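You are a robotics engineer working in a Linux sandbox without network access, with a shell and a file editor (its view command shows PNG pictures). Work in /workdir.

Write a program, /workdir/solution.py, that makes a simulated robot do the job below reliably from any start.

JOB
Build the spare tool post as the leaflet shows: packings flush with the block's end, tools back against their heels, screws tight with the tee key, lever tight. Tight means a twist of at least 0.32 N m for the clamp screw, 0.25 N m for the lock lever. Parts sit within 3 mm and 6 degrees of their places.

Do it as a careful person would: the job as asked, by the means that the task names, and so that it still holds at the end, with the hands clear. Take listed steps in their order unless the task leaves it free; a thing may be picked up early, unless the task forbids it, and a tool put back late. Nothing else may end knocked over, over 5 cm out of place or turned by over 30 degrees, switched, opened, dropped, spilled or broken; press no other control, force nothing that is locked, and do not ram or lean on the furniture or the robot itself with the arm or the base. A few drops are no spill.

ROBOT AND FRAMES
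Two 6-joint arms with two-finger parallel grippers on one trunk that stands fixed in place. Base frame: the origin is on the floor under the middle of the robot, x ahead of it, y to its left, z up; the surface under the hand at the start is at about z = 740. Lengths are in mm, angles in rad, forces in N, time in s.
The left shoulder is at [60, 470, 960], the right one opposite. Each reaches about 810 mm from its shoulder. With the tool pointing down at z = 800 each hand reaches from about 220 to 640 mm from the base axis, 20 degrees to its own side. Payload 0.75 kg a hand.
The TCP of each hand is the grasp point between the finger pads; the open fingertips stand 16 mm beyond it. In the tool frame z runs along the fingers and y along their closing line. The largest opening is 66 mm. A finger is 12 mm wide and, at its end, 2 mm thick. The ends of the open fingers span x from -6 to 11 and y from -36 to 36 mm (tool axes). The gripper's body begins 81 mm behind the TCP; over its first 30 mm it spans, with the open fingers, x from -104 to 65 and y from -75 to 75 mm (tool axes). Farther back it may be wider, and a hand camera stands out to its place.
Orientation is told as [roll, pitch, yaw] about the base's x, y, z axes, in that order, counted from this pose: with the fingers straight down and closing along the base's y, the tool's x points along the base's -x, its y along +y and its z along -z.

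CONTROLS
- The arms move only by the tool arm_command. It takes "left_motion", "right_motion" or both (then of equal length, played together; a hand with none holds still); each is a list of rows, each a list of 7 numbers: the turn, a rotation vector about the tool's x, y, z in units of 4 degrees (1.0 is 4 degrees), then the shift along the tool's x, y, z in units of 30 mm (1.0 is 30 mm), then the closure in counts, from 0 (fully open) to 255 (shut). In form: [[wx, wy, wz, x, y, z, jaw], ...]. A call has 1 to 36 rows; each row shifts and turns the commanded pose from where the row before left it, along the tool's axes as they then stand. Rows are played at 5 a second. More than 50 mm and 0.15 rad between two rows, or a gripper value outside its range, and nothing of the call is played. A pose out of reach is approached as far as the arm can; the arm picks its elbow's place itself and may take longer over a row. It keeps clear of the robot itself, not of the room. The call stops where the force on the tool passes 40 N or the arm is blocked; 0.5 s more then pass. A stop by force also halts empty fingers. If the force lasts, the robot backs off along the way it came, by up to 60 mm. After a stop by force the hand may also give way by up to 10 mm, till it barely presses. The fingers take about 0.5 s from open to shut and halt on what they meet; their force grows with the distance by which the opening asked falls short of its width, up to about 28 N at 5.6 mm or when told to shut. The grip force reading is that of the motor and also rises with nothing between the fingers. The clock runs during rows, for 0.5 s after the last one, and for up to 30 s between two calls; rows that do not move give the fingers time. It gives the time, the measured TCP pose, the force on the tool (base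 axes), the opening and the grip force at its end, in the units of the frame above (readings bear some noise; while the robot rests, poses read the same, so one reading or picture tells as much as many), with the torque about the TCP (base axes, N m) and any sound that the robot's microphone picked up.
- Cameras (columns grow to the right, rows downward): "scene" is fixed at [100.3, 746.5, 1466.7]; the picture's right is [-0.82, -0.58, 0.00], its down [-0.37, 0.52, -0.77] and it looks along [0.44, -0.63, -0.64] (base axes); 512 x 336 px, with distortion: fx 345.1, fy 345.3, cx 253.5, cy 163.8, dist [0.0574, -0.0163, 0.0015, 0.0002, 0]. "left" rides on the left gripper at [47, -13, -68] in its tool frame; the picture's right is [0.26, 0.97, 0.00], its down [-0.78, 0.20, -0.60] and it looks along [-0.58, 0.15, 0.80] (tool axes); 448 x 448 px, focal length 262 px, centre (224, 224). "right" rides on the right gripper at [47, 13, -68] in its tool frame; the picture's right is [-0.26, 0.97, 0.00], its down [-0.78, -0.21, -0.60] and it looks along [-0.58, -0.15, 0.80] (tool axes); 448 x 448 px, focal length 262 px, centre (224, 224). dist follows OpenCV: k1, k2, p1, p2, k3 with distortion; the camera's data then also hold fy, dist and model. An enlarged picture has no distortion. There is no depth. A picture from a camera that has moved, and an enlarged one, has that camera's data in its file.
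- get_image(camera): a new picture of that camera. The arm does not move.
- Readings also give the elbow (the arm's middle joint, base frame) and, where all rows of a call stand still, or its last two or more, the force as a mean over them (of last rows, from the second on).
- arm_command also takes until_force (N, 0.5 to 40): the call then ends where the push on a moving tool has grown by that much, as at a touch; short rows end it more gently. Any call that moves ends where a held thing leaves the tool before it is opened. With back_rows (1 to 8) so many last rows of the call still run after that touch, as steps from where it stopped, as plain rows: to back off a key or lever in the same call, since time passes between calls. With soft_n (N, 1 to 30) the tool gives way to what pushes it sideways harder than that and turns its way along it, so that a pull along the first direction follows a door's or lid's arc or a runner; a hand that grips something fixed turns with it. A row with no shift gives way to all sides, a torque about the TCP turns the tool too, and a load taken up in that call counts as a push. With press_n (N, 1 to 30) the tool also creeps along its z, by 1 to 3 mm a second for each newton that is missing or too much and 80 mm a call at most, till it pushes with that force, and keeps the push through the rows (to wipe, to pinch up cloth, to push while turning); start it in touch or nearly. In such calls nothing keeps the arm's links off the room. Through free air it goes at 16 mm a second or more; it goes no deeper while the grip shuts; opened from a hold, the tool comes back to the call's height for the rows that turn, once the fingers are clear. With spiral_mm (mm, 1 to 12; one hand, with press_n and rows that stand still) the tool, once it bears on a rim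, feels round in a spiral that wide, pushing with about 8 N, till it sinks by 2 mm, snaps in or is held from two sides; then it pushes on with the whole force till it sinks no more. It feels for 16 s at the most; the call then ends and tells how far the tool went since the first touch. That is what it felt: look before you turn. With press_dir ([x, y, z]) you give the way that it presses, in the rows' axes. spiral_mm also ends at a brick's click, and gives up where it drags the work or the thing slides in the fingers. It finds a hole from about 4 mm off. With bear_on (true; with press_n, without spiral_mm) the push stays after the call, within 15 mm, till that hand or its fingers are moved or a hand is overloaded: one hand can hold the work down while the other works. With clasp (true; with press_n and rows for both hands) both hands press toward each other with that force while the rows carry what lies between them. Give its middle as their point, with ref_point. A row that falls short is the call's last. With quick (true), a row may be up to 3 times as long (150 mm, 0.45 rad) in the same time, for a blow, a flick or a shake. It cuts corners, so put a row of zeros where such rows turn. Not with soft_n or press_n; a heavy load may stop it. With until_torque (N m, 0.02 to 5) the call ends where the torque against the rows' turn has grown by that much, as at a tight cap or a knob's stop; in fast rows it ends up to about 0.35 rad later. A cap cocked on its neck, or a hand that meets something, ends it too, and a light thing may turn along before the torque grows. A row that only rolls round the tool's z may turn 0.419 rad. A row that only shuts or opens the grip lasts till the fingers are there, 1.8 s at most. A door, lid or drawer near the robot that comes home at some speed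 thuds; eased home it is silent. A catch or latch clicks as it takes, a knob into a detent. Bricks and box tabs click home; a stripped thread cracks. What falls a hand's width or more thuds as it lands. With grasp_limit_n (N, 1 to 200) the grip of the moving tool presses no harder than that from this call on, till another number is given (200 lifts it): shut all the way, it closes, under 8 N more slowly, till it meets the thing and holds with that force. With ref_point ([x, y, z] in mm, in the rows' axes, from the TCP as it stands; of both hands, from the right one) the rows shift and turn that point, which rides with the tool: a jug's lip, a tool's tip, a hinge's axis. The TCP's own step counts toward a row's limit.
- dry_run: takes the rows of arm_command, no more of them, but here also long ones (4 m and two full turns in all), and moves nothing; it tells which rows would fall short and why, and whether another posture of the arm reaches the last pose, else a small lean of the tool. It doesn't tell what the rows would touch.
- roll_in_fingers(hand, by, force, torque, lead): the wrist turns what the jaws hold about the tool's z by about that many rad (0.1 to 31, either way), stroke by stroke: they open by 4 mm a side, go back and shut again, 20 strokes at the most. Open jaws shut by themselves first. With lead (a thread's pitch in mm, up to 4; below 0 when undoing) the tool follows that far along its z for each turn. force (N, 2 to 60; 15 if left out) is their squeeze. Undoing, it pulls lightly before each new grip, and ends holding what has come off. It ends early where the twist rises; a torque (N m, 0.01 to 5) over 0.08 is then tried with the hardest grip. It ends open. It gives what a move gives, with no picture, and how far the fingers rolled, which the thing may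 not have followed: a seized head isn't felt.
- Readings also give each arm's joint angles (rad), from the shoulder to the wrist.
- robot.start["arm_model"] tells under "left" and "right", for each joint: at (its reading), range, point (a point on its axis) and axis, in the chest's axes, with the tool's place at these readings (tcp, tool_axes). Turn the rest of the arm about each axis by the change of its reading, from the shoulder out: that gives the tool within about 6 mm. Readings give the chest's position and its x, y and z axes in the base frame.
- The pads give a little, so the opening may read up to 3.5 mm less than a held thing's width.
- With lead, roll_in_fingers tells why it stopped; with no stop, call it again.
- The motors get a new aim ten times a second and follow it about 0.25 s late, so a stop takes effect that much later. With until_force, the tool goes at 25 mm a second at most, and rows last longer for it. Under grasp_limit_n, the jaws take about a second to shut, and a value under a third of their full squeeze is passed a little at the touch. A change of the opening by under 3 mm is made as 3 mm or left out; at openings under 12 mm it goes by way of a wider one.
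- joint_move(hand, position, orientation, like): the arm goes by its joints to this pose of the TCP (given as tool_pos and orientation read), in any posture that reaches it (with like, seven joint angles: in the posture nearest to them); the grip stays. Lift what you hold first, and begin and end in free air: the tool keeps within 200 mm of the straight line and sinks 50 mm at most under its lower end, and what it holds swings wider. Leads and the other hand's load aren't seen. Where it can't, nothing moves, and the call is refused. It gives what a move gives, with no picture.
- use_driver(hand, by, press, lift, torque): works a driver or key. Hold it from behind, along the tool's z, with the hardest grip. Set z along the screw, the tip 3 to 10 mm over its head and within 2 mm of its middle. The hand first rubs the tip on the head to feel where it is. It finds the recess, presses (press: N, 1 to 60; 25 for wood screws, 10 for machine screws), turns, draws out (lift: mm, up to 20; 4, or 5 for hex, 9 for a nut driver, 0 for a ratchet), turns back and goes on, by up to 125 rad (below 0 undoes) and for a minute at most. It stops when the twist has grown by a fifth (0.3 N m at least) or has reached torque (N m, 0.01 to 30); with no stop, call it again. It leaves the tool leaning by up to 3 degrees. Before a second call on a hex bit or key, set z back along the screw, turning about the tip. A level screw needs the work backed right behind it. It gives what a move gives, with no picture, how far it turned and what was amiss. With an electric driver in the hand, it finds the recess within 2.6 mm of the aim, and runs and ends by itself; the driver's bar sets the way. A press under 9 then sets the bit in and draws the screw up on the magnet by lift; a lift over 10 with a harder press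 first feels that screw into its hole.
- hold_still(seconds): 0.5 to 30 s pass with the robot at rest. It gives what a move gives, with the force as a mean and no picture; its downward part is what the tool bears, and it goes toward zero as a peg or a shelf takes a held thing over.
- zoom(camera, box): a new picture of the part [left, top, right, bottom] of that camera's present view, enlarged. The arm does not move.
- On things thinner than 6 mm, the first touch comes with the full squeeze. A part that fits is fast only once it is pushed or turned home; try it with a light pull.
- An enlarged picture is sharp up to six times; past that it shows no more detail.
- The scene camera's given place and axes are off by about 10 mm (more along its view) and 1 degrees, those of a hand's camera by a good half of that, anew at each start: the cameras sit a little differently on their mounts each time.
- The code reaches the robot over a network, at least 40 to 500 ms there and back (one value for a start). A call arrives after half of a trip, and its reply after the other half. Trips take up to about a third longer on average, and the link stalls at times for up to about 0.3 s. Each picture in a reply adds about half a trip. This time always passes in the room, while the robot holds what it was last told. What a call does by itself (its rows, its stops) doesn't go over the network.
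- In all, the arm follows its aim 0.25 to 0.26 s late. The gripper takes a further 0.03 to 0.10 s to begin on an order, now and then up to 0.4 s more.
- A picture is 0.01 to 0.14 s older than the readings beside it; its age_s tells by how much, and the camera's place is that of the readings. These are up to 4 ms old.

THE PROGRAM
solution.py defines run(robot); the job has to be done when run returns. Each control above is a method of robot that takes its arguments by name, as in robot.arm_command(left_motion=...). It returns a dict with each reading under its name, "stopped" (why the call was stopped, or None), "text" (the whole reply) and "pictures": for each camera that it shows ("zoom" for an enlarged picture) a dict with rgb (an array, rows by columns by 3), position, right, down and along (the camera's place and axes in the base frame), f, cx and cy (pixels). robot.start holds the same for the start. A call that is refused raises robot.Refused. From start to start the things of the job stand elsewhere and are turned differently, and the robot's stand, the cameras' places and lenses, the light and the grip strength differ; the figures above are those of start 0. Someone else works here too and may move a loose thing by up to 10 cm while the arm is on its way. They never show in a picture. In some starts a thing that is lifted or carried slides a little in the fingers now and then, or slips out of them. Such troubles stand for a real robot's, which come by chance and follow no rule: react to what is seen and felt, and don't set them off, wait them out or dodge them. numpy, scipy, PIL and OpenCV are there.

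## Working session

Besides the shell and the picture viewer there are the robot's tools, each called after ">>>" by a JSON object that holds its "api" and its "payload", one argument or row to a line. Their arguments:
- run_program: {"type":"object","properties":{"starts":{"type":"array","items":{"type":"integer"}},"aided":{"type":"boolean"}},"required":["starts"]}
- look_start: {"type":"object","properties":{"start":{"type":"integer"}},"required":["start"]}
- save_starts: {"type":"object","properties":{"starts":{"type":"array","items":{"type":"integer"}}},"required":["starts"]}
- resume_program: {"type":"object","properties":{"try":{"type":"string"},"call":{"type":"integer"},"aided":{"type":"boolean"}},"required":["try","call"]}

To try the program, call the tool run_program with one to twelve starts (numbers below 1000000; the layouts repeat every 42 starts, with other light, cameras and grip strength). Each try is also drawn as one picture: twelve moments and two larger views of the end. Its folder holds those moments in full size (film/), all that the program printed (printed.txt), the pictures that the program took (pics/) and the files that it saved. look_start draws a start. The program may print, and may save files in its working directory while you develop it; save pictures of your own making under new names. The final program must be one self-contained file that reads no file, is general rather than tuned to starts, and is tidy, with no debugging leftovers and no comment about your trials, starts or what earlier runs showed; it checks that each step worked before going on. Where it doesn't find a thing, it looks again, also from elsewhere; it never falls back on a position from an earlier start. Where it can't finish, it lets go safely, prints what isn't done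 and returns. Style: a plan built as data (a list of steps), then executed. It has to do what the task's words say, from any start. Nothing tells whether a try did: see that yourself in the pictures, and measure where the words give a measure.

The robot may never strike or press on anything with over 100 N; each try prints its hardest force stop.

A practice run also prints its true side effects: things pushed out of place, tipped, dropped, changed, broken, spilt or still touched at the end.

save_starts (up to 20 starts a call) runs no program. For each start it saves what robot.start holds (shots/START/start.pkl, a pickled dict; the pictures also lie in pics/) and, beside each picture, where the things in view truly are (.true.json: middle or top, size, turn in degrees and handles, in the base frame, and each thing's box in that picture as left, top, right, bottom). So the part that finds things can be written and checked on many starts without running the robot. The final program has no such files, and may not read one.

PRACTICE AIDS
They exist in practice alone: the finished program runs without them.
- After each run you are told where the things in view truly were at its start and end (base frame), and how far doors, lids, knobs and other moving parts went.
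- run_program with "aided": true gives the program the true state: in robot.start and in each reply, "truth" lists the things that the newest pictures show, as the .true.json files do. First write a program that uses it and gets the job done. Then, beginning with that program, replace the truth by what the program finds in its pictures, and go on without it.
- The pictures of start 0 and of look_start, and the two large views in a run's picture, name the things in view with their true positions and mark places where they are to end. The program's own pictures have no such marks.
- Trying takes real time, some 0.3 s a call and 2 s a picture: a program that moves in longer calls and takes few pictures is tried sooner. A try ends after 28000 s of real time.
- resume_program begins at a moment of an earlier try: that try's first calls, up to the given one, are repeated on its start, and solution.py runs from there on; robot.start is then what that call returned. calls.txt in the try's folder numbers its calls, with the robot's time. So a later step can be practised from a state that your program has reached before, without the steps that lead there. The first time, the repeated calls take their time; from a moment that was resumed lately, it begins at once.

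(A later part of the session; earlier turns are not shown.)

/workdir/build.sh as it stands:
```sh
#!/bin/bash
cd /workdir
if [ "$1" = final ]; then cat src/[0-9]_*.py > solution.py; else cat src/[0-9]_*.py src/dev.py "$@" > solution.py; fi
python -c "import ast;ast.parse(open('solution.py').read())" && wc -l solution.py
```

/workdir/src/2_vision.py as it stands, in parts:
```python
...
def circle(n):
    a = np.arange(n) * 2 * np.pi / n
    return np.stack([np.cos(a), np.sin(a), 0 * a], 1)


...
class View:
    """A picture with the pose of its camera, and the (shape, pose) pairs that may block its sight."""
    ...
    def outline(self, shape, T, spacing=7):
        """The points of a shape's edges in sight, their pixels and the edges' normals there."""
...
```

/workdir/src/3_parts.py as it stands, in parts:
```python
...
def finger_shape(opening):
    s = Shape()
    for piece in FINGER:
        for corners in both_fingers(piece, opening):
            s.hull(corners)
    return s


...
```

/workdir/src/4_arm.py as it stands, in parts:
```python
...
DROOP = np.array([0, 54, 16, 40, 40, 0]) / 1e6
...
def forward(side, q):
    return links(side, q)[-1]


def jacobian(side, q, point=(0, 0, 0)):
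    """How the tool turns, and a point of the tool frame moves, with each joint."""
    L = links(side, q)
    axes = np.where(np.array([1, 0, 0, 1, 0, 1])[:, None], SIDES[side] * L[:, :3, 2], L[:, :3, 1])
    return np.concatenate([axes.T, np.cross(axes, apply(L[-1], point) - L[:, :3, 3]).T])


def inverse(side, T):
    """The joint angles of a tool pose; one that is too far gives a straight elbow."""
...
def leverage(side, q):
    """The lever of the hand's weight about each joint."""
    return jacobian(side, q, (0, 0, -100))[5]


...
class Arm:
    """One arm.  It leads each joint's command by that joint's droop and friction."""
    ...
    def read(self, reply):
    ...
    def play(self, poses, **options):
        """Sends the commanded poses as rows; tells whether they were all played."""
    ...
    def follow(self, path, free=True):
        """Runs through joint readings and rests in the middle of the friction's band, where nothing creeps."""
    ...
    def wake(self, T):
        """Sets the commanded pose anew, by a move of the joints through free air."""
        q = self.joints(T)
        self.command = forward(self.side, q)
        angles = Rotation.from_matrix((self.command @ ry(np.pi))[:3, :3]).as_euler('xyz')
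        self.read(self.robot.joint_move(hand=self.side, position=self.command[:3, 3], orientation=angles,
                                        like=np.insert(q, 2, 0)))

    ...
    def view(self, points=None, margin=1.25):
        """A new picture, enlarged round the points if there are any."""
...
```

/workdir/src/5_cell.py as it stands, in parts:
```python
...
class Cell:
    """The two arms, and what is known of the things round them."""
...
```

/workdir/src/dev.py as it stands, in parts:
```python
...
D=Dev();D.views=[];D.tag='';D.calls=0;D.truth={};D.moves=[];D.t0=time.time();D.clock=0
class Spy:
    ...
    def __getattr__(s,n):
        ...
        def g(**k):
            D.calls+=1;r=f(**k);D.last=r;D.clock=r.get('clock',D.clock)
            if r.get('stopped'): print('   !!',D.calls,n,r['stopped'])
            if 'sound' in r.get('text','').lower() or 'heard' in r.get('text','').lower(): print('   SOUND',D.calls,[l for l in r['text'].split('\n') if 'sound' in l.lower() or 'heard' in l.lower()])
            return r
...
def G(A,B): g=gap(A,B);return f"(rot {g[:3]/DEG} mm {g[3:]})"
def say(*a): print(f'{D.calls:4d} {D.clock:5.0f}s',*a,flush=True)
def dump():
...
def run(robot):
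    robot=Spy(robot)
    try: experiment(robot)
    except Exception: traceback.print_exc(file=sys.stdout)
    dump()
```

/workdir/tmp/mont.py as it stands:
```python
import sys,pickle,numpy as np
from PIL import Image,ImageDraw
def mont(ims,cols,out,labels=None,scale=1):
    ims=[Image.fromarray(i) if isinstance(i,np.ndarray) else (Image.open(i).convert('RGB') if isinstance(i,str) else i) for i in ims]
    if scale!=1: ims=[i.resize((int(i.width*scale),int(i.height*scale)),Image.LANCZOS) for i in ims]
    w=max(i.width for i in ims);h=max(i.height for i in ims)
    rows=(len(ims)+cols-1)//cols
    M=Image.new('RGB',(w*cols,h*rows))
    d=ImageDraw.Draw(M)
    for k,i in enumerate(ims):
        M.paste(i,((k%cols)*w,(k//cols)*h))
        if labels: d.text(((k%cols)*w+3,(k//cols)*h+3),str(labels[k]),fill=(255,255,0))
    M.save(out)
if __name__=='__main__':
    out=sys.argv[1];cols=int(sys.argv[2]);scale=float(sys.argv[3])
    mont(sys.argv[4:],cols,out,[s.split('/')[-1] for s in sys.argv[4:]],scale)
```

>>> {"api": "run_program", "payload": {
  "starts": [0,1,2,3],
  "aided": true
}}

```text
start 0: the program ran to its end; ended at 256 s after 110 calls; force stops 0; side effects: none; picture: runs/013_start0/film.png
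truly, at the start (base frame, mm): bronze pivot sleeve middle [442.0, 23.0, 764.0], turned 88.0 degrees; seating ring middle [723.0, 318.0, 744.0], turned 32.0 degrees; slotted tool block middle [529.0, 233.0, 761.0], turned 90.0 degrees; heeled packing middle [431.0, 447.0, 748.0], turned -113.0 degrees; green lathe tool middle [679.0, 426.0, 746.0], turned -100.0 degrees; heeled packing middle [402.0, 303.0, 748.0], turned 177.0 degrees; green lathe tool middle [540.0, 388.0, 746.0], turned -107.0 degrees; tall post collar middle [542.0, -382.0, 754.0], turned 34.0 degrees; brass thrust washer middle [659.0, -107.0, 762.0], turned -126.0 degrees; clamp screw middle [412.0, -49.0, 745.0], turned -64.0 degrees; clamp screw middle [546.0, -171.0, 745.0], turned -115.0 degrees; clamp screw middle [367.0, -268.0, 745.0], turned 87.0 degrees; clamp screw middle [370.0, -354.0, 745.0], turned 96.0 degrees; lock lever middle [650.0, -264.0, 751.0], turned -16.0 degrees; screw block middle [450.0, -280.0, 751.0], turned -90.0 degrees; washer peg middle [659.0, -107.0, 752.0], turned -126.0 degrees
truly, at the end (base frame, mm): bronze pivot sleeve middle [442.0, 23.0, 764.0], turned 88.0 degrees; seating ring middle [723.0, 318.0, 744.0], turned 32.0 degrees; slotted tool block middle [529.0, 233.0, 761.0], turned 90.0 degrees; heeled packing middle [431.0, 447.0, 748.0], turned -113.0 degrees; green lathe tool middle [679.0, 426.0, 746.0], turned -100.0 degrees; heeled packing middle [402.0, 303.0, 748.0], turned 177.0 degrees; green lathe tool middle [540.0, 388.0, 746.0], turned -107.0 degrees; tall post collar middle [542.0, -382.0, 754.0], turned 34.0 degrees; brass thrust washer middle [659.0, -107.0, 762.0], turned -126.0 degrees; clamp screw middle [412.0, -49.0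, 745.0], turned -64.0 degrees; clamp screw middle [546.0, -171.0, 745.0], turned -115.0 degrees; clamp screw middle [367.0, -268.0, 745.0], turned 87.0 degrees; lock lever middle [650.0, -264.0, 751.0], turned -16.0 degrees; washer peg middle [659.0, -107.0, 752.0], turned -126.0 degrees; packing rest middle [450.0, 360.0, 747.0], turned -90.0 degrees; tool post leaflet middle [870.0, -11.0, 873.0], turned -92.0 degrees
/workdir/runs/013_start0 True
   2     2s left (rot [-0.17 -0.05  0.14] mm [ 7.83 -2.97 -3.38]) 0.9460455834729299
   5     9s right (rot [ 0.1  -0.26 -0.07] mm [-6.5   3.39 -0.61]) 0.9274981358164326
  25    60s left [556.6 36.6 793.6 | 0.0 0.0 0.5] 9
  44   112s right [554.0 32.9 793.6 | 0.0 0.0 0.3] 18
  44   112s left [ 0.36 -0.35  0.61 -1.62  1.31 -0.74 -0.03 -0.12 -0.26 -0.    0.02  0.52 -0.67 -1.22] [-2.33  1.68  1.72  1.43 -0.79 -4.4 ] [ 1.12 -2.38 -3.    1.74 -1.78  0.38]
  44   112s right [ 1.38  0.35 -0.01 -3.08  0.64  0.05  0.19  0.05  0.15  0.17  0.    0.5   0.54 -0.87] [ 0.14  4.09 -2.94  0.31  0.65 -1.29] [ 0.63  0.48 -1.24  1.3  -1.58  0.99]
  44   112s resid [0.14 0.19 0.1  0.31 0.34 0.59]
  74   171s == kept survey
  78   182s left travel [ 0.55 -0.36 -0.37] settle 2 [ 0.15 -0.08  0.02] down [-0.27  0.35 -0.47] [-4.5, 3.9, -1.9]
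  86   199s left travel [ 0.56  0.57 -0.52] settle 5 [ 0.21 -1.29  1.43] down [-0.9   0.08 -0.05] [0.8, 0.8, -0.8]
  94   216s left travel [-0.09  0.86 -1.14] settle 5 [ 0.2  -0.81  2.57] down [ 0.33 -0.38  2.09] [-9.0, 6.4, -1.9]
 102   232s left travel [-0.91 -0.82  2.8 ] settle 5 [0.31 0.55 1.05] down [ 0.55 -0.61 -0.06] [7.8, -6.1, 1.4]
 109   254s right travel [ 1.73  1.18 -1.47] settle 3 [-0.14 -0.25 -0.57] down [0.46 1.44 4.44] [3.1, 4.6, 0.9]
Traceback (most recent call last):
  File "solution.py", line 895, in run
    try: experiment(robot)
         ~~~~~~~~~~^^^^^^^
  File "solution.py", line 914, in experiment
    Ts=[pose(tool_axes(a.azimuth(p)+rng.normal(0,.15),t*DEG),p) for t in range(10,70,10)];T=next(T for T in Ts if a.leeway(T)>.15)
                                                                                            ~~~~^^^^^^^^^^^^^^^^^^^^^^^^^^^^^^^^^^
StopIteration
 110   256s real 112 cpu 12

start 1: the program ran to its end; ended at 265 s after 133 calls; force stops 0; side effects: none; picture: runs/013_start1/film.png
truly, at the start (base frame, mm): bronze pivot sleeve middle [318.0, 27.0, 764.0], turned 170.0 degrees; seating ring middle [374.0, -84.0, 744.0], turned 79.0 degrees; slotted tool block middle [363.0, 148.0, 761.0], turned 24.0 degrees; heeled packing middle [421.0, 425.0, 748.0], turned 73.0 degrees; green lathe tool middle [731.0, 282.0, 746.0], turned -29.0 degrees; heeled packing middle [339.0, 325.0, 748.0], turned 136.0 degrees; green lathe tool middle [503.0, 311.0, 746.0], turned -60.0 degrees; tall post collar middle [328.0, -252.0, 754.0], turned 21.0 degrees; brass thrust washer middle [373.0, -180.0, 762.0], turned -55.0 degrees; clamp screw middle [504.0, -311.0, 745.0], turned -159.0 degrees; clamp screw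 middle [460.0, -343.0, 745.0], turned -81.0 degrees; clamp screw middle [345.0, -383.0, 745.0], turned 144.0 degrees; clamp screw middle [412.0, -492.0, 745.0], turned -95.0 degrees; lock lever middle [601.0, -270.0, 751.0], turned 164.0 degrees; packing rest middle [400.0, 310.0, 747.0], turned -90.0 degrees; washer peg middle [373.0, -180.0, 752.0], turned -55.0 degrees
truly, at the end (base frame, mm): bronze pivot sleeve middle [318.0, 27.0, 764.0], turned 170.0 degrees; seating ring middle [374.0, -84.0, 744.0], turned 79.0 degrees; slotted tool block middle [363.0, 148.0, 761.0], turned 24.0 degrees; tall post collar middle [328.0, -252.0, 754.0], turned 21.0 degrees; brass thrust washer middle [373.0, -180.0, 762.0], turned -55.0 degrees; clamp screw middle [504.0, -311.0, 745.0], turned -159.0 degrees; clamp screw middle [460.0, -343.0, 745.0], turned -81.0 degrees; clamp screw middle [345.0, -383.0, 745.0], turned 144.0 degrees; clamp screw middle [412.0, -492.0, 745.0], turned -95.0 degrees; lock lever middle [601.0, -270.0, 751.0], turned 164.0 degrees; red tee key middle [520.0, -400.0, 799.0], turned -89.0 degrees; screw block middle [400.0, -330.0, 751.0], turned -90.0 degrees; key block middle [520.0, -400.0, 757.0], turned -89.0 degrees; washer peg middle [373.0, -180.0, 752.0], turned -55.0 degrees
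/workdir/runs/013_start1 True
   2     2s left (rot [-0.19  0.11  0.43] mm [  3.84   0.56 -11.31]) 0.9135540121294439
   5     7s right (rot [ 0.48  0.2  -0.5 ] mm [ 2.33  0.72 -5.58]) 0.8896242565437824
  25    53s left [502.8 -27.9 793.6 | 0.0 0.0 -0.3] 9
  44    97s right [505.8 -24.2 793.6 | 0.0 0.0 -0.3] 18
  44    97s left [-0.41 -0.41 -0.1   2.32  0.93  0.77 -0.13 -0.    0.12  0.13 -0.02  1.03 -0.12 -1.27] [-2.   -1.63  4.41  0.99  1.58 -1.97] [ 1.54 -0.03 -3.   -0.71 -1.67  1.92]
  44    97s right [ 0.22  0.15 -0.03 -1.89  2.25  4.03  0.07  0.01 -0.05  0.3   0.07  0.65  0.33 -1.19] [ 1.99  5.65 -3.17 -2.91 -0.88  0.29] [-0.3   0.36 -0.67  1.32  1.44  0.78]
  44    97s resid [0.2  0.31 0.17 0.3  0.63 1.01]
  74   146s == kept survey
  81   161s left travel [-0.51 -0.77 -0.33] settle 5 [ 0.47  0.59 -1.38] down [ 1.37 -0.25 -0.03] [0.5, -1.6, -0.7]
  85   170s left travel [-0.71 -0.2  -0.62] settle 1 [-0.28  0.04 -0.34] down [-0.29 -0.19  1.  ] [1.4, -2.7, -0.9]
  90   179s left travel [ 0.14 -0.8   1.89] settle 2 [-0.01 -0.16 -0.96] down [-0.27  0.9  -0.16] [2.2, -0.8, -0.7]
  98   194s left travel [0.33 0.97 0.13] settle 5 [-0.72 -1.13  0.79] down [-1.13  0.94 -0.11] [-2.6, 3.0, -2.0]
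 107   216s right travel [-2.67  0.5   2.4 ] settle 5 [-0.27 -0.69 -0.45] down [ 0.15  0.68 -1.97] [-6.3, -5.5, -3.4]
 115   230s right travel [ 0.91 -0.6   1.45] settle 5 [ 0.95  0.7  -0.4 ] down [-0.23 -0.17 -2.21] [3.7, 3.9, -1.5]
 123   244s right travel [ 0.36  0.09 -0.99] settle 5 [-0.4   0.16  0.4 ] down [-0.43 -0.54  0.72] [1.5, 0.7, -0.5]
 131   258s right travel [-0.12  0.03  1.66] settle 5 [-1.94  0.03 -1.09] down [-1.24 -0.52 -0.81] [-2.5, -2.1, -1.6]
 133   265s real 117 cpu 12

start 2: the program ran to its end; ended at 302 s after 140 calls; force stops 0; side effects: none; picture: runs/013_start2/film.png
truly, at the start (base frame, mm): bronze pivot sleeve middle [280.0, 77.0, 764.0], turned -25.0 degrees; seating ring middle [418.0, 291.0, 744.0], turned 42.0 degrees; slotted tool block middle [311.0, 159.0, 761.0], turned -125.0 degrees; heeled packing middle [313.0, 408.0, 758.0], turned -132.0 degrees; green lathe tool middle [499.0, 500.0, 746.0], turned 163.0 degrees; heeled packing middle [270.0, 300.0, 748.0], turned 148.0 degrees; green lathe tool middle [510.0, 351.0, 746.0], turned 136.0 degrees; tall post collar middle [451.0, 201.0, 754.0], turned -41.0 degrees; brass thrust washer middle [383.0, -95.0, 762.0], turned -57.0 degrees; clamp screw middle [312.0, -7.0, 745.0], turned 110.0 degrees; clamp screw middle [433.0, -240.0, 745.0], turned -59.0 degrees; clamp screw middle [288.0, -202.0, 745.0], turned 133.0 degrees; clamp screw middle [269.0, -139.0, 745.0], turned 43.0 degrees; lock lever middle [555.0, -114.0, 751.0], turned -61.0 degrees; washer peg middle [383.0, -95.0, 752.0], turned -57.0 degrees; screw block middle [350.0, -230.0, 751.0], turned -90.0 degrees
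truly, at the end (base frame, mm): bronze pivot sleeve middle [280.0, 77.0, 764.0], turned -25.0 degrees; seating ring middle [418.0, 291.0, 744.0], turned 42.0 degrees; slotted tool block middle [311.0, 159.0, 761.0], turned -125.0 degrees; heeled packing middle [313.0, 408.0, 758.0], turned -132.0 degrees; green lathe tool middle [499.0, 500.0, 746.0], turned 163.0 degrees; heeled packing middle [270.0, 300.0, 748.0], turned 148.0 degrees; green lathe tool middle [510.0, 351.0, 746.0], turned 136.0 degrees; tall post collar middle [451.0, 201.0, 754.0], turned -41.0 degrees; brass thrust washer middle [383.0, -95.0, 762.0], turned -57.0 degrees; clamp screw middle [312.0, -7.0, 745.0], turned 110.0 degrees; clamp screw middle [433.0, -240.0, 745.0], turned -59.0 degrees; clamp screw middle [288.0, -202.0, 745.0], turned 133.0 degrees; clamp screw middle [269.0, -139.0, 745.0], turned 43.0 degrees; lock lever middle [555.0, -114.0, 751.0], turned -61.0 degrees; packing rest middle [303.0, 427.0, 747.0], turned -59.0 degrees; screw block middle [350.0, -230.0, 751.0], turned -90.0 degrees
/workdir/runs/013_start2 True
   2     2s left (rot [0.17 0.02 0.33] mm [-2.37  4.   10.93]) 0.8984086117643956
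   5     8s right (rot [ 0.35  0.19 -0.16] mm [-11.41  -3.17   3.18]) 0.9098592603492931
  25    58s left [465.6 87.4 793.5 | 0.0 0.0 1.0] 9
  44   107s right [460.4 82.0 793.5 | 0.0 0.0 -0.1] 18
  44   107s left [ 0.8  -0.08  0.21 -2.46 -0.31 -0.38  0.01  0.05  0.09  0.27  0.01  0.2  -0.11 -1.03] [-1.38  2.7  -1.15  0.82  0.37  1.81] [ 0.51 -1.78  0.32  0.2  -0.64  1.47]
  44   107s right [-0.74 -0.48  0.61  2.37 -0.65  4.31  0.05  0.14 -0.13  0.19  0.07  0.85  0.08 -1.24] [-3.19  3.91 -4.82  1.94  4.66 -3.39] [ 1.66 -0.16 -1.23  0.49 -1.55  1.29]
  44   107s resid [0.11 0.15 0.09 0.27 0.3  0.44]
  74   161s == kept survey
  81   176s left travel [1.59 0.51 0.55] settle 5 [-1.09  0.11 -1.42] down [-1.02  0.58  1.02] [2.3, -2.6, 0.3]
  89   192s left travel [-0.14  0.81 -0.22] settle 5 [-0.05 -0.8  -0.11] down [-1.35  0.53 -0.17] [2.8, -2.3, 0.4]
  97   208s left travel [-0.47  0.5   0.34] settle 5 [-1.06  0.63  0.97] down [ 0.39 -1.27  0.75] [4.8, -4.6, 1.2]
 105   224s left travel [-0.39 -0.09  0.94] settle 5 [ 0.2  -1.2  -0.15] down [ 0.34 -0.23  1.47] [-0.7, 0.9, 0.3]
 114   247s right travel [ 0.11  2.3  -0.25] settle 5 [ 0.73 -0.19  0.48] down [-0.39  0.88  3.31] [3.4, 5.7, 2.2]
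 122   263s right travel [ 1.59 -0.05 -1.44] settle 5 [0.24 0.26 0.56] down [ 0.72 -0.09  2.72] [-5.6, -8.1, -1.9]
 130   278s right travel [-1.49 -0.74 -2.67] settle 5 [ 0.17 -0.52  0.  ] down [ 0.06 -0.25 -1.77] [-4.1, -6.1, -3.5]
 138   294s right travel [-1.26  0.02 -0.96] settle 5 [ 0.26 -0.19 -0.45] down [ 0.21  0.13 -0.34] [-4.5, -6.8, -2.9]
 140   302s real 127 cpu 11

start 3: the program ran to its end; ended at 238 s after 108 calls; force stops 0; side effects: none; picture: runs/013_start3/film.png
truly, at the start (base frame, mm): bronze pivot sleeve middle [526.0, 402.0, 764.0], turned -176.0 degrees; seating ring middle [406.0, 340.0, 744.0], turned -102.0 degrees; slotted tool block middle [500.0, 279.0, 761.0], turned 165.0 degrees; heeled packing middle [424.0, 574.0, 748.0], turned -17.0 degrees; green lathe tool middle [601.0, 488.0, 746.0], turned 94.0 degrees; heeled packing middle [427.0, 461.0, 761.0], turned -58.0 degrees; green lathe tool middle [622.0, 432.0, 746.0], turned -110.0 degrees; tall post collar middle [363.0, 90.0, 754.0], turned 147.0 degrees; brass thrust washer middle [508.0, -73.0, 762.0], turned -66.0 degrees; clamp screw middle [443.0, -57.0, 745.0], turned 9.0 degrees; clamp screw middle [322.0, -161.0, 745.0], turned -92.0 degrees; clamp screw middle [332.0, -103.0, 745.0], turned -50.0 degrees; clamp screw middle [376.0, -313.0, 745.0], turned -149.0 degrees; lock lever middle [616.0, -155.0, 751.0], turned 10.0 degrees; screw block middle [400.0, -180.0, 751.0], turned -90.0 degrees; packing rest middle [454.0, 506.0, 747.0], turned -89.0 degrees
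truly, at the end (base frame, mm): bronze pivot sleeve middle [526.0, 402.0, 764.0], turned -176.0 degrees; seating ring middle [406.0, 340.0, 744.0], turned -102.0 degrees; slotted tool block middle [500.0, 279.0, 761.0], turned 165.0 degrees; heeled packing middle [424.0, 574.0, 748.0], turned -17.0 degrees; green lathe tool middle [601.0, 488.0, 746.0], turned 94.0 degrees; heeled packing middle [427.0, 461.0, 761.0], turned -58.0 degrees; green lathe tool middle [622.0, 432.0, 746.0], turned -110.0 degrees; tall post collar middle [363.0, 90.0, 754.0], turned 147.0 degrees; brass thrust washer middle [508.0, -73.0, 762.0], turned -66.0 degrees; clamp screw middle [443.0, -57.0, 745.0], turned 9.0 degrees; clamp screw middle [322.0, -161.0, 745.0], turned -92.0 degrees; clamp screw middle [332.0, -103.0, 745.0], turned -50.0 degrees; clamp screw middle [376.0, -313.0, 745.0], turned -149.0 degrees; lock lever middle [616.0, -155.0, 751.0], turned 10.0 degrees; tool post leaflet middle [712.0, 134.0, 873.0], turned -98.0 degrees; washer peg middle [508.0, -73.0, 752.0], turned -66.0 degrees
/workdir/runs/013_start3 True
   2     2s left (rot [-0.01 -0.22  0.04] mm [4.84 5.39 3.05]) 0.9333467062722243
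   5     9s right (rot [-0.34  0.35  0.21] mm [  6.15   4.46 -10.9 ]) 0.9517323256810634
  25    59s left [511.0 127.0 793.6 | 0.0 0.0 -0.2] 9
  38    93s right [511.8 128.3 793.6 | 0.0 0.0 -0.2] 15
  38    93s left [-0.23 -0.09  0.01  1.11 -0.64 -3.54  0.1  -0.03 -0.01  0.11  0.06  0.82 -0.08 -0.51] [ 3.05  5.18 -6.33 -1.99  4.94  3.34] [ 0.88 -3.   -2.33  0.56 -1.    0.98]
  38    93s right [-1.18 -0.32  0.38  2.28  0.65 -1.37 -0.21 -0.19 -0.02 -0.11 -0.03  0.18 -0.86 -2.69] [-6.71  4.61 -0.    0.67 -3.13 -2.08] [ 1.77  1.14  1.52  1.   -0.35 -0.66]
  38    93s resid [0.17 0.29 0.13 0.29 0.28 0.52]
  68   149s == kept survey
  75   165s left travel [ 0.56 -2.7  -0.8 ] settle 5 [ 1.39 -0.51  2.81] down [ 0.83 -0.2   1.36] [4.5, -4.7, 1.9]
  82   179s left travel [ 0.66  0.85 -1.69] settle 4 [-0.07  0.02 -0.35] down [-0.35  0.71 -0.06] [-7.5, 5.4, -3.3]
  90   195s left travel [-0.57 -0.89 -0.28] settle 5 [-0.46  0.9  -1.67] down [ 1.47 -0.55  1.32] [6.4, -4.7, 2.1]
  98   211s left travel [-0.21 -0.45 -1.58] settle 5 [ 0.81 -0.07 -0.19] down [ 0.53 -0.04  1.35] [-0.1, 0.4, -0.1]
 107   235s right travel [-0.82  0.76 -2.86] settle 5 [ 0.65 -0.18  1.53] down [ 0.21  0.42 -1.61] [7.1, 7.9, -0.8]
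Traceback (most recent call last):
  File "solution.py", line 895, in run
    try: experiment(robot)
         ~~~~~~~~~~^^^^^^^
  File "solution.py", line 914, in experiment
    Ts=[pose(tool_axes(a.azimuth(p)+rng.normal(0,.15),t*DEG),p) for t in range(10,70,10)];T=next(T for T in Ts if a.leeway(T)>.15)
                                                                                            ~~~~^^^^^^^^^^^^^^^^^^^^^^^^^^^^^^^^^^
StopIteration
 108   238s real 102 cpu 9
```

```bash
cd /workdir; for d in runs/013_*; do echo $d; cat $d/printed.txt; done
```

```text
runs/013_start0
/workdir/runs/013_start0 True
   2     2s left (rot [-0.17 -0.05  0.14] mm [ 7.83 -2.97 -3.38]) 0.9460455834729299
   5     9s right (rot [ 0.1  -0.26 -0.07] mm [-6.5   3.39 -0.61]) 0.9274981358164326
  25    60s left [556.6 36.6 793.6 | 0.0 0.0 0.5] 9
  44   112s right [554.0 32.9 793.6 | 0.0 0.0 0.3] 18
  44   112s left [ 0.36 -0.35  0.61 -1.62  1.31 -0.74 -0.03 -0.12 -0.26 -0.    0.02  0.52 -0.67 -1.22] [-2.33  1.68  1.72  1.43 -0.79 -4.4 ] [ 1.12 -2.38 -3.    1.74 -1.78  0.38]
  44   112s right [ 1.38  0.35 -0.01 -3.08  0.64  0.05  0.19  0.05  0.15  0.17  0.    0.5   0.54 -0.87] [ 0.14  4.09 -2.94  0.31  0.65 -1.29] [ 0.63  0.48 -1.24  1.3  -1.58  0.99]
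  44   112s resid [0.14 0.19 0.1  0.31 0.34 0.59]
  74   171s == kept survey
  78   182s left travel [ 0.55 -0.36 -0.37] settle 2 [ 0.15 -0.08  0.02] down [-0.27  0.35 -0.47] [-4.5, 3.9, -1.9]
  86   199s left travel [ 0.56  0.57 -0.52] settle 5 [ 0.21 -1.29  1.43] down [-0.9   0.08 -0.05] [0.8, 0.8, -0.8]
  94   216s left travel [-0.09  0.86 -1.14] settle 5 [ 0.2  -0.81  2.57] down [ 0.33 -0.38  2.09] [-9.0, 6.4, -1.9]
 102   232s left travel [-0.91 -0.82  2.8 ] settle 5 [0.31 0.55 1.05] down [ 0.55 -0.61 -0.06] [7.8, -6.1, 1.4]
 109   254s right travel [ 1.73  1.18 -1.47] settle 3 [-0.14 -0.25 -0.57] down [0.46 1.44 4.44] [3.1, 4.6, 0.9]
Traceback (most recent call last):
  File "solution.py", line 895, in run
    try: experiment(robot)
         ~~~~~~~~~~^^^^^^^
  File "solution.py", line 914, in experiment
    Ts=[pose(tool_axes(a.azimuth(p)+rng.normal(0,.15),t*DEG),p) for t in range(10,70,10)];T=next(T for T in Ts if a.leeway(T)>.15)
                                                                                            ~~~~^^^^^^^^^^^^^^^^^^^^^^^^^^^^^^^^^^
StopIteration
 110   256s real 112 cpu 12
runs/013_start1
/workdir/runs/013_start1 True
   2     2s left (rot [-0.19  0.11  0.43] mm [  3.84   0.56 -11.31]) 0.9135540121294439
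   5     7s right (rot [ 0.48  0.2  -0.5 ] mm [ 2.33  0.72 -5.58]) 0.8896242565437824
  25    53s left [502.8 -27.9 793.6 | 0.0 0.0 -0.3] 9
  44    97s right [505.8 -24.2 793.6 | 0.0 0.0 -0.3] 18
  44    97s left [-0.41 -0.41 -0.1   2.32  0.93  0.77 -0.13 -0.    0.12  0.13 -0.02  1.03 -0.12 -1.27] [-2.   -1.63  4.41  0.99  1.58 -1.97] [ 1.54 -0.03 -3.   -0.71 -1.67  1.92]
  44    97s right [ 0.22  0.15 -0.03 -1.89  2.25  4.03  0.07  0.01 -0.05  0.3   0.07  0.65  0.33 -1.19] [ 1.99  5.65 -3.17 -2.91 -0.88  0.29] [-0.3   0.36 -0.67  1.32  1.44  0.78]
  44    97s resid [0.2  0.31 0.17 0.3  0.63 1.01]
  74   146s == kept survey
  81   161s left travel [-0.51 -0.77 -0.33] settle 5 [ 0.47  0.59 -1.38] down [ 1.37 -0.25 -0.03] [0.5, -1.6, -0.7]
  85   170s left travel [-0.71 -0.2  -0.62] settle 1 [-0.28  0.04 -0.34] down [-0.29 -0.19  1.  ] [1.4, -2.7, -0.9]
  90   179s left travel [ 0.14 -0.8   1.89] settle 2 [-0.01 -0.16 -0.96] down [-0.27  0.9  -0.16] [2.2, -0.8, -0.7]
  98   194s left travel [0.33 0.97 0.13] settle 5 [-0.72 -1.13  0.79] down [-1.13  0.94 -0.11] [-2.6, 3.0, -2.0]
 107   216s right travel [-2.67  0.5   2.4 ] settle 5 [-0.27 -0.69 -0.45] down [ 0.15  0.68 -1.97] [-6.3, -5.5, -3.4]
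 115   230s right travel [ 0.91 -0.6   1.45] settle 5 [ 0.95  0.7  -0.4 ] down [-0.23 -0.17 -2.21] [3.7, 3.9, -1.5]
 123   244s right travel [ 0.36  0.09 -0.99] settle 5 [-0.4   0.16  0.4 ] down [-0.43 -0.54  0.72] [1.5, 0.7, -0.5]
 131   258s right travel [-0.12  0.03  1.66] settle 5 [-1.94  0.03 -1.09] down [-1.24 -0.52 -0.81] [-2.5, -2.1, -1.6]
 133   265s real 117 cpu 12
runs/013_start2
/workdir/runs/013_start2 True
   2     2s left (rot [0.17 0.02 0.33] mm [-2.37  4.   10.93]) 0.8984086117643956
   5     8s right (rot [ 0.35  0.19 -0.16] mm [-11.41  -3.17   3.18]) 0.9098592603492931
  25    58s left [465.6 87.4 793.5 | 0.0 0.0 1.0] 9
  44   107s right [460.4 82.0 793.5 | 0.0 0.0 -0.1] 18
  44   107s left [ 0.8  -0.08  0.21 -2.46 -0.31 -0.38  0.01  0.05  0.09  0.27  0.01  0.2  -0.11 -1.03] [-1.38  2.7  -1.15  0.82  0.37  1.81] [ 0.51 -1.78  0.32  0.2  -0.64  1.47]
  44   107s right [-0.74 -0.48  0.61  2.37 -0.65  4.31  0.05  0.14 -0.13  0.19  0.07  0.85  0.08 -1.24] [-3.19  3.91 -4.82  1.94  4.66 -3.39] [ 1.66 -0.16 -1.23  0.49 -1.55  1.29]
  44   107s resid [0.11 0.15 0.09 0.27 0.3  0.44]
  74   161s == kept survey
  81   176s left travel [1.59 0.51 0.55] settle 5 [-1.09  0.11 -1.42] down [-1.02  0.58  1.02] [2.3, -2.6, 0.3]
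  89   192s left travel [-0.14  0.81 -0.22] settle 5 [-0.05 -0.8  -0.11] down [-1.35  0.53 -0.17] [2.8, -2.3, 0.4]
  97   208s left travel [-0.47  0.5   0.34] settle 5 [-1.06  0.63  0.97] down [ 0.39 -1.27  0.75] [4.8, -4.6, 1.2]
 105   224s left travel [-0.39 -0.09  0.94] settle 5 [ 0.2  -1.2  -0.15] down [ 0.34 -0.23  1.47] [-0.7, 0.9, 0.3]
 114   247s right travel [ 0.11  2.3  -0.25] settle 5 [ 0.73 -0.19  0.48] down [-0.39  0.88  3.31] [3.4, 5.7, 2.2]
 122   263s right travel [ 1.59 -0.05 -1.44] settle 5 [0.24 0.26 0.56] down [ 0.72 -0.09  2.72] [-5.6, -8.1, -1.9]
 130   278s right travel [-1.49 -0.74 -2.67] settle 5 [ 0.17 -0.52  0.  ] down [ 0.06 -0.25 -1.77] [-4.1, -6.1, -3.5]
 138   294s right travel [-1.26  0.02 -0.96] settle 5 [ 0.26 -0.19 -0.45] down [ 0.21  0.13 -0.34] [-4.5, -6.8, -2.9]
 140   302s real 127 cpu 11
runs/013_start3
/workdir/runs/013_start3 True
   2     2s left (rot [-0.01 -0.22  0.04] mm [4.84 5.39 3.05]) 0.9333467062722243
   5     9s right (rot [-0.34  0.35  0.21] mm [  6.15   4.46 -10.9 ]) 0.9517323256810634
  25    59s left [511.0 127.0 793.6 | 0.0 0.0 -0.2] 9
  38    93s right [511.8 128.3 793.6 | 0.0 0.0 -0.2] 15
  38    93s left [-0.23 -0.09  0.01  1.11 -0.64 -3.54  0.1  -0.03 -0.01  0.11  0.06  0.82 -0.08 -0.51] [ 3.05  5.18 -6.33 -1.99  4.94  3.34] [ 0.88 -3.   -2.33  0.56 -1.    0.98]
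  38    93s right [-1.18 -0.32  0.38  2.28  0.65 -1.37 -0.21 -0.19 -0.02 -0.11 -0.03  0.18 -0.86 -2.69] [-6.71  4.61 -0.    0.67 -3.13 -2.08] [ 1.77  1.14  1.52  1.   -0.35 -0.66]
  38    93s resid [0.17 0.29 0.13 0.29 0.28 0.52]
  68   149s == kept survey
  75   165s left travel [ 0.56 -2.7  -0.8 ] settle 5 [ 1.39 -0.51  2.81] down [ 0.83 -0.2   1.36] [4.5, -4.7, 1.9]
  82   179s left travel [ 0.66  0.85 -1.69] settle 4 [-0.07  0.02 -0.35] down [-0.35  0.71 -0.06] [-7.5, 5.4, -3.3]
  90   195s left travel [-0.57 -0.89 -0.28] settle 5 [-0.46  0.9  -1.67] down [ 1.47 -0.55  1.32] [6.4, -4.7, 2.1]
  98   211s left travel [-0.21 -0.45 -1.58] settle 5 [ 0.81 -0.07 -0.19] down [ 0.53 -0.04  1.35] [-0.1, 0.4, -0.1]
 107   235s right travel [-0.82  0.76 -2.86] settle 5 [ 0.65 -0.18  1.53] down [ 0.21  0.42 -1.61] [7.1, 7.9, -0.8]
Traceback (most recent call last):
  File "solution.py", line 895, in run
    try: experiment(robot)
         ~~~~~~~~~~^^^^^^^
  File "solution.py", line 914, in experiment
    Ts=[pose(tool_axes(a.azimuth(p)+rng.normal(0,.15),t*DEG),p) for t in range(10,70,10)];T=next(T for T in Ts if a.leeway(T)>.15)
                                                                                            ~~~~^^^^^^^^^^^^^^^^^^^^^^^^^^^^^^^^^^
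StopIteration
 108   238s real 102 cpu 9
```

```bash
cd /workdir; python - <<'E'
p='src/dev.py';s=open(p).read()
s=s.replace("def say(*a): print(f'{D.calls:4d} {D.clock:5.0f}s',*a,flush=True)","D.out=None\ndef say(*a):\n    if D.out is None: D.out=open('log.txt','w')\n    print(f'{D.calls:4d} {D.clock:5.0f}s',*a,file=D.out,flush=True)")
s=s.replace("print('   !!',D.calls,n,r['stopped'])","say('   !!',n,r['stopped'])").replace("print('   SOUND',D.calls,","say('   SOUND',")
s=s.replace("traceback.print_exc(file=sys.stdout)","say(traceback.format_exc())")
s+='''
_follow=Arm.follow
def _f(self,path,*a,**k):
    q0=self.q.copy();lead=self.lead.copy();band=self.band.copy()
    try: _follow(self,path,*a,**k)
    finally: D.moves.append(dict(side=self.side,tag=D.tag,call=D.calls,q0=q0,path=np.array(path),q=self.q.copy(),lead=lead,band=band,cmd=inverse(self.side,self.command),W=np.r_[self.reply[self.side+'_ft_torque'],self.reply[self.side+'_contact_force']]))
Arm.follow=_f
'''
open(p,'w').write(s)
E
cat > exp/x2.py <<'E'
def experiment(robot):
    c=Cell(robot)
    rng=np.random.default_rng(0)
    for a,q in zip(c.arms+c.arms,([.7,.75,.8,0,.85,0],[.7,.55,1.05,0,.85,0],[.7,.35,1.4,0,.85,0],[.7,.7,.85,.8,.8,-.5])):
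        q=np.array(q)-[.4,0,0,0,0,0];a.wake(forward(a.side,q));D.tag='m'
        for d in (1,-1,1,-1): a.follow([a.q+d*.03*k/3*np.ones(6)*[1,1,-1,1,1,1] for k in (1,2,3)])
        for k in range(24):
            m=rng.integers(0,2,6);D.tag='s';a.follow([a.q+m*rng.choice([-1,1],6)*rng.uniform(.001,.004,6)],free=False)
E
./build.sh exp/x2.py
```

```text
915 solution.py
```

>>> {"api": "run_program", "payload": {
  "starts": [0],
  "aided": true
}}

```text
start 0: the program ran to its end; ended at 223 s after 116 calls; force stops 0; side effects: none; picture: runs/014_start0/film.png
truly, at the start (base frame, mm): bronze pivot sleeve middle [442.0, 23.0, 764.0], turned 88.0 degrees; seating ring middle [723.0, 318.0, 744.0], turned 32.0 degrees; slotted tool block middle [529.0, 233.0, 761.0], turned 90.0 degrees; heeled packing middle [431.0, 447.0, 748.0], turned -113.0 degrees; green lathe tool middle [679.0, 426.0, 746.0], turned -100.0 degrees; heeled packing middle [402.0, 303.0, 748.0], turned 177.0 degrees; green lathe tool middle [540.0, 388.0, 746.0], turned -107.0 degrees; tall post collar middle [542.0, -382.0, 754.0], turned 34.0 degrees; brass thrust washer middle [659.0, -107.0, 762.0], turned -126.0 degrees; clamp screw middle [412.0, -49.0, 745.0], turned -64.0 degrees; clamp screw middle [546.0, -171.0, 745.0], turned -115.0 degrees; clamp screw middle [367.0, -268.0, 745.0], turned 87.0 degrees; clamp screw middle [370.0, -354.0, 745.0], turned 96.0 degrees; lock lever middle [650.0, -264.0, 751.0], turned -16.0 degrees; screw block middle [450.0, -280.0, 751.0], turned -90.0 degrees; washer peg middle [659.0, -107.0, 752.0], turned -126.0 degrees
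truly, at the end (base frame, mm): bronze pivot sleeve middle [442.0, 23.0, 764.0], turned 88.0 degrees; seating ring middle [723.0, 318.0, 744.0], turned 32.0 degrees; slotted tool block middle [529.0, 233.0, 761.0], turned 90.0 degrees; heeled packing middle [431.0, 447.0, 748.0], turned -113.0 degrees; green lathe tool middle [679.0, 426.0, 746.0], turned -100.0 degrees; heeled packing middle [402.0, 303.0, 748.0], turned 177.0 degrees; green lathe tool middle [540.0, 388.0, 746.0], turned -107.0 degrees; tall post collar middle [542.0, -382.0, 754.0], turned 34.0 degrees; clamp screw middle [412.0, -49.0, 745.0], turned -64.0 degrees; packing rest middle [450.0, 360.0, 747.0], turned -90.0 degrees; washer peg middle [659.0, -107.0, 752.0], turned -126.0 degrees; red tee key middle [690.0, -361.0, 799.0], turned -66.0 degrees; tool post leaflet middle [870.0, -11.0, 873.0], turned -92.0 degrees; key block middle [690.0, -361.0, 757.0], turned -66.0 degrees
```

```bash
cd /workdir; cat > tmp/g.py <<'E'
import sys,glob;sys.path.insert(0,'/workdir/tmp')
exec(''.join(open(f).read() for f in sorted(glob.glob('/workdir/src/[0-9]_*.py'))))
import pickle
from mont import mont
np.set_printoptions(precision=2,suppress=True,linewidth=200)
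def P(T): return f"[{T[0,3]:.1f} {T[1,3]:.1f} {T[2,3]:.1f} | "+' '.join(f'{a:.1f}' for a in Rotation.from_matrix(T[:3,:3]).as_euler('xyz',degrees=True))+']'
def load(run): return pickle.load(open(glob.glob(f'/workdir/runs/{run}/log.pkl')[0],'rb'))
def mk(l,cam=None):
    v=View(dict(rgb=cv2.imdecode(l['png'],1),f=l['f'],cx=l['c'][0],cy=l['c'][1]),l['camera'] if cam is None else cam,[(finger_shape(round(l['opening'])),l['pose'])]);v.log=l;return v
def draw(view,items,scale=1.5,gamma=.7,flip=True):
    im=cv2.resize((255*(view.rgb/255)**gamma).astype(np.uint8),None,fx=scale,fy=scale,interpolation=cv2.INTER_CUBIC)
    for k,(sh,T) in enumerate(items):
        for u in view.outline(sh,T,5)[1]: cv2.circle(im,tuple(np.round(((u+.5)*scale-.5)*8).astype(int)),7,[(0,255,255),(255,255,0),(255,0,255),(0,255,0)][k%4],-1,cv2.LINE_AA,3)
    return np.ascontiguousarray(im[::-1,::-1]) if flip else im
E
python - <<'E'
exec(open('tmp/g.py').read())
np.set_printoptions(precision=1,formatter={'float':lambda x:f'{x:5.1f}'})
M=pickle.load(open('runs/014_start0/moves.pkl','rb'))
for i,m in enumerate(M):
    tau=jacobian(m['side'],m['q']).T@(m['W']*[1,1,1,.001,.001,.001])
    if i%28<14 and i<84: print(i,m['tag'],'want',1000*(m['path'][-1]-m['q0']),'err',1000*(m['q']-m['path'][-1]),'tau',tau[:3],'c-q',1000*(m['cmd']-m['q']-DROOP*leverage(m['side'],m['q']))[:3])
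E
```

```text
0 m want [ 30.0  30.0 -30.0  30.0  30.0  30.0] err [ -1.4  -2.1  -7.3  -0.4   6.7  -3.7] tau [ -0.2  -0.9  -1.4] c-q [  1.4   2.1   7.3]
1 m want [-30.0 -30.0  30.0 -30.0 -30.0 -30.0] err [  0.7   2.2   4.2  -0.0  -1.8   1.3] tau [ -0.2   1.1   1.1] c-q [  0.2  -0.9   0.1]
2 m want [ 30.0  30.0 -30.0  30.0  30.0  30.0] err [  1.1  -5.7   8.4   0.1  -4.2   5.6] tau [  0.5   1.5   1.7] c-q [ -0.6   5.6  -6.6]
3 m want [-30.0 -30.0  30.0 -30.0 -30.0 -30.0] err [ -0.7   1.0  -0.9   0.4  -5.4  -4.7] tau [  0.3   0.6  -0.5] c-q [  0.5   2.4  -2.3]
4 s want [ -2.8  -3.2  -2.6   0.0   0.0   0.0] err [ -0.8   1.6 -10.3   4.1   6.9  -4.9] tau [ -0.0  -1.5  -2.7] c-q [  1.0   1.1   7.6]
5 s want [  0.0  -2.3  -1.1   0.0  -3.0   2.9] err [ -0.4   1.3   1.7   4.6  -4.2  -3.3] tau [  0.7  -1.3  -2.8] c-q [  0.6   1.5  -4.3]
6 s want [  0.0   2.2  -1.4   0.0   0.0   1.9] err [ -0.2   5.0  -7.6   1.8   4.3  -2.1] tau [ -0.1  -1.0  -2.6] c-q [  0.4  -2.2   4.9]
7 s want [  0.0   0.0   2.2   3.7   0.0  -2.9] err [  0.0  -1.5  -1.6  -3.9   7.5   3.2] tau [  0.0   1.7   2.6] c-q [  0.2   4.3  -1.1]
8 s want [  0.0   0.0   0.0   3.4   0.0  -1.2] err [  0.2   0.4  -3.2   3.6   3.0   1.0] tau [  0.3   0.8   0.8] c-q [  0.0   2.4   0.5]
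9 s want [  1.6   0.0   2.1   0.0   2.9   0.0] err [  0.2  -0.5  -0.5   1.3   7.6  -0.9] tau [ -0.1   2.0   2.8] c-q [  0.0   3.3  -2.2]
10 s want [  0.0   0.0   0.0   2.5   0.0   0.0] err [ -0.0   0.3  -3.9   3.3  -0.1  -0.5] tau [  0.6  -0.0  -0.8] c-q [  0.2   2.5   1.2]
11 s want [  0.0   0.0   0.0  -3.6  -3.9   3.9] err [ -0.4  -1.4  -4.3   4.4   6.4  -4.1] tau [  0.6   1.6   2.3] c-q [  0.6   4.2   1.7]
12 s want [  0.0   0.0  -1.8  -2.6   0.0  -3.8] err [  0.1   0.0  -2.0  -7.1   1.3   4.6] tau [ -0.8  -0.7  -1.6] c-q [  0.1   2.7  -0.7]
13 s want [  3.3   0.0   3.8   1.2   0.0  -1.2] err [ -0.7   0.1   1.4   3.9   3.3  -1.0] tau [ -0.4   2.3   2.7] c-q [  0.9   2.7  -4.1]
28 m want [ 30.0  30.0 -30.0  30.0  30.0  30.0] err [  0.7  -2.3  -1.3  -4.1   4.8   2.8] tau [ -0.5   2.6   2.7] c-q [ -0.7   2.3   1.3]
29 m want [-30.0 -30.0  30.0 -30.0 -30.0 -30.0] err [  0.6   1.3   1.2  -2.6  -4.4   2.3] tau [ -0.1   0.9   1.1] c-q [ -1.0   0.1  -0.4]
30 m want [ 30.0  30.0 -30.0  30.0  30.0  30.0] err [ -1.5   2.3  -5.6   4.5   6.0  -2.4] tau [ -0.0   0.9   0.9] c-q [  0.7  -1.7   5.7]
31 m want [-30.0 -30.0  30.0 -30.0 -30.0 -30.0] err [  0.2  -2.7   5.6  -3.0  -5.8   1.8] tau [ -0.1   1.0   0.6] c-q [ -0.0   1.9  -2.2]
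32 s want [  2.3  -2.8  -1.4   0.0   0.0   0.0] err [  0.1  -2.1  -0.3  -0.0   2.1  -2.9] tau [  0.3   0.5   0.5] c-q [ -0.1   2.9   0.3]
33 s want [ -2.6   3.4   4.0   2.1   0.0   0.0] err [  0.6  -0.9   1.1   1.1   1.2  -2.0] tau [  0.2   0.3  -0.1] c-q [ -0.6   1.7  -1.1]
34 s want [  1.6  -3.6  -2.7   0.0  -3.7  -1.3] err [  0.7  -1.3  -4.2   2.4   3.7  -3.3] tau [  0.4   0.2   0.0] c-q [ -0.7   2.1   4.2]
35 s want [  0.0   1.6   0.0   0.0   1.5   0.0] err [  0.2   0.7  -0.3  -0.5   1.5   1.5] tau [ -0.6  -0.2  -0.9] c-q [ -0.2   0.1   0.3]
36 s want [  0.0   2.9   0.0  -1.2  -1.7   0.0] err [  0.7   0.4   1.7   1.4   6.2   0.1] tau [  0.1   2.0   2.6] c-q [ -0.7   0.4  -1.7]
37 s want [ -1.4   0.0  -3.1   3.7   2.0   1.7] err [  0.4  -0.5   2.8   1.2  -2.4   3.0] tau [ -0.0   1.8   1.7] c-q [ -0.4   1.3  -2.7]
38 s want [  2.7  -1.6   0.0  -1.3   2.4   0.0] err [ -1.1   1.0  -0.7   1.7  -0.1  -4.6] tau [ -0.3  -1.1  -2.1] c-q [  1.1  -0.2   0.8]
39 s want [ -2.6   0.0  -1.1  -1.6   0.0  -1.5] err [  0.2  -0.5   1.3   3.4  -3.6  -2.5] tau [  0.1   0.2  -1.4] c-q [ -0.1   1.4  -1.3]
40 s want [  0.0  -3.3   0.0   3.7  -3.5   0.0] err [ -0.5  -3.7   4.1  -0.6  -6.1   0.2] tau [  0.3  -0.9  -2.8] c-q [  0.5   4.6  -4.1]
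41 s want [  1.3  -1.0   2.0   0.0  -1.8   0.0] err [ -0.6   0.6   5.4   6.8  -6.6  -5.7] tau [  0.1  -0.7  -2.1] c-q [  0.7   0.2  -5.4]
56 m want [ 30.0  30.0 -30.0  30.0  30.0  30.0] err [ -0.4   0.2   2.0   0.6  -0.2  -0.5] tau [  0.5   1.1   1.2] c-q [  0.6   2.6  -4.7]
57 m want [-30.0 -30.0  30.0 -30.0 -30.0 -30.0] err [  0.5  -2.3   1.4  -2.6   4.7   0.3] tau [  0.2   1.3   2.3] c-q [ -0.0   4.9  -5.3]
58 m want [ 30.0  30.0 -30.0  30.0  30.0  30.0] err [ -0.4   4.5  -9.9   1.5   9.0  -0.3] tau [  0.1  -0.0   0.1] c-q [  0.6  -0.4   5.2]
59 m want [-30.0 -30.0  30.0 -30.0 -30.0 -30.0] err [ -0.1  -3.5   6.4  -0.4  -5.1  -2.1] tau [  0.4   1.4   2.5] c-q [  0.5   4.8  -5.2]
60 s want [  0.0   2.7   3.2   0.0   0.0   0.0] err [ -0.1   1.6  -2.6   2.4   0.5   0.0] tau [  0.1   0.6   1.1] c-q [  0.6   1.9  -0.0]
61 s want [  0.0   0.0   3.1   0.0  -3.7  -1.8] err [  0.1   0.0  -3.6   0.0   3.5   1.8] tau [ -0.4   0.7   1.3] c-q [  0.4   3.4   1.0]
62 s want [ -1.3   0.0   0.0   1.5  -2.3   2.1] err [  0.3  -0.5  -0.2  -0.3   0.0   2.3] tau [ -0.6   0.3   0.2] c-q [  0.2   4.0  -2.4]
63 s want [  1.4   0.0   0.0   0.0   1.4  -3.0] err [ -0.7   0.1  -1.1   1.8  -0.7  -2.2] tau [  0.3   0.6   0.6] c-q [  1.2   3.3  -1.5]
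64 s want [  0.0  -3.8   1.1   0.0   0.0   3.2] err [ -0.4   0.7   0.6   0.5  -0.5   2.9] tau [ -0.2   1.6   2.3] c-q [  0.9   2.7  -3.2]
65 s want [  0.0   2.4   3.6   0.0   0.0   0.0] err [ -0.3   4.3  -4.1   3.5   1.6  -3.1] tau [  0.3   1.1   0.8] c-q [  0.8  -0.9   1.4]
66 s want [  3.6   0.0   1.2   0.0   1.9   0.0] err [  3.0  -0.4  -0.5  -7.2  -1.0  10.2] tau [  0.0   0.9   0.7] c-q [ -2.5   3.9  -2.2]
67 s want [  0.0  -1.7   1.9   0.0   0.0  -2.4] err [ -0.1  -0.6   2.6  -0.2  -4.0   2.4] tau [  0.2   1.2   1.2] c-q [  0.6   4.0  -5.2]
68 s want [ -2.7  -3.4  -2.0   0.0   3.2   0.0] err [ -0.2  -1.1  -0.2   0.4   0.3  -0.1] tau [ -0.1   0.8   1.0] c-q [  0.7   4.6  -2.4]
69 s want [ -1.5   0.0   2.4   0.0   0.0   1.8] err [  0.4   0.1   3.1  -0.3  -3.7   5.2] tau [ -0.1   1.1   2.0] c-q [  0.1   3.4  -5.7]
```

```bash
cd /workdir; cat > exp/x3.py <<'E'
def experiment(robot):
    c=Cell(robot);np.set_printoptions(precision=2,formatter={'float':lambda x:f'{x:6.2f}'})
    a=c.arms[0];q=np.array([.3,.55,1.05,0,.85,0]);a.wake(forward(a.side,q))
    a.follow([a.q+.03*k/3*np.ones(6)*[1,1,-1,1,1,1] for k in (1,2,3)],free=False);a.read(robot.hold_still(seconds=20))
    q0=a.q.copy();T0=a.command.copy();c0=inverse('left',T0)
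    def rep(tag):
        W=np.r_[a.reply['left_ft_torque'],np.array(a.reply['left_contact_force'])/1000]
        say(tag,'cmd',1000*(inverse('left',a.command)-c0),'q',1000*(a.q-q0),'tau',jacobian('left',a.q).T@W)
    rep('0');a.play([T0]);rep('hold');a.play([T0]*3);rep('hold')
    for j,st in ((2,.001),(4,.001)):
        for k in (1,2,3,4,5,4,3,2,1,0):
            a.play([forward('left',c0+np.eye(6)[j]*k*st)]);rep(f'j{j}')
    for k in (10,0,-10,0,10,0,-10,0):
        a.play([forward('left',c0+np.eye(6)[1]*k*.001)]);rep(f'j1')
    say(a.reply['text'])
E
./build.sh exp/x3.py
```

```text
922 solution.py
```

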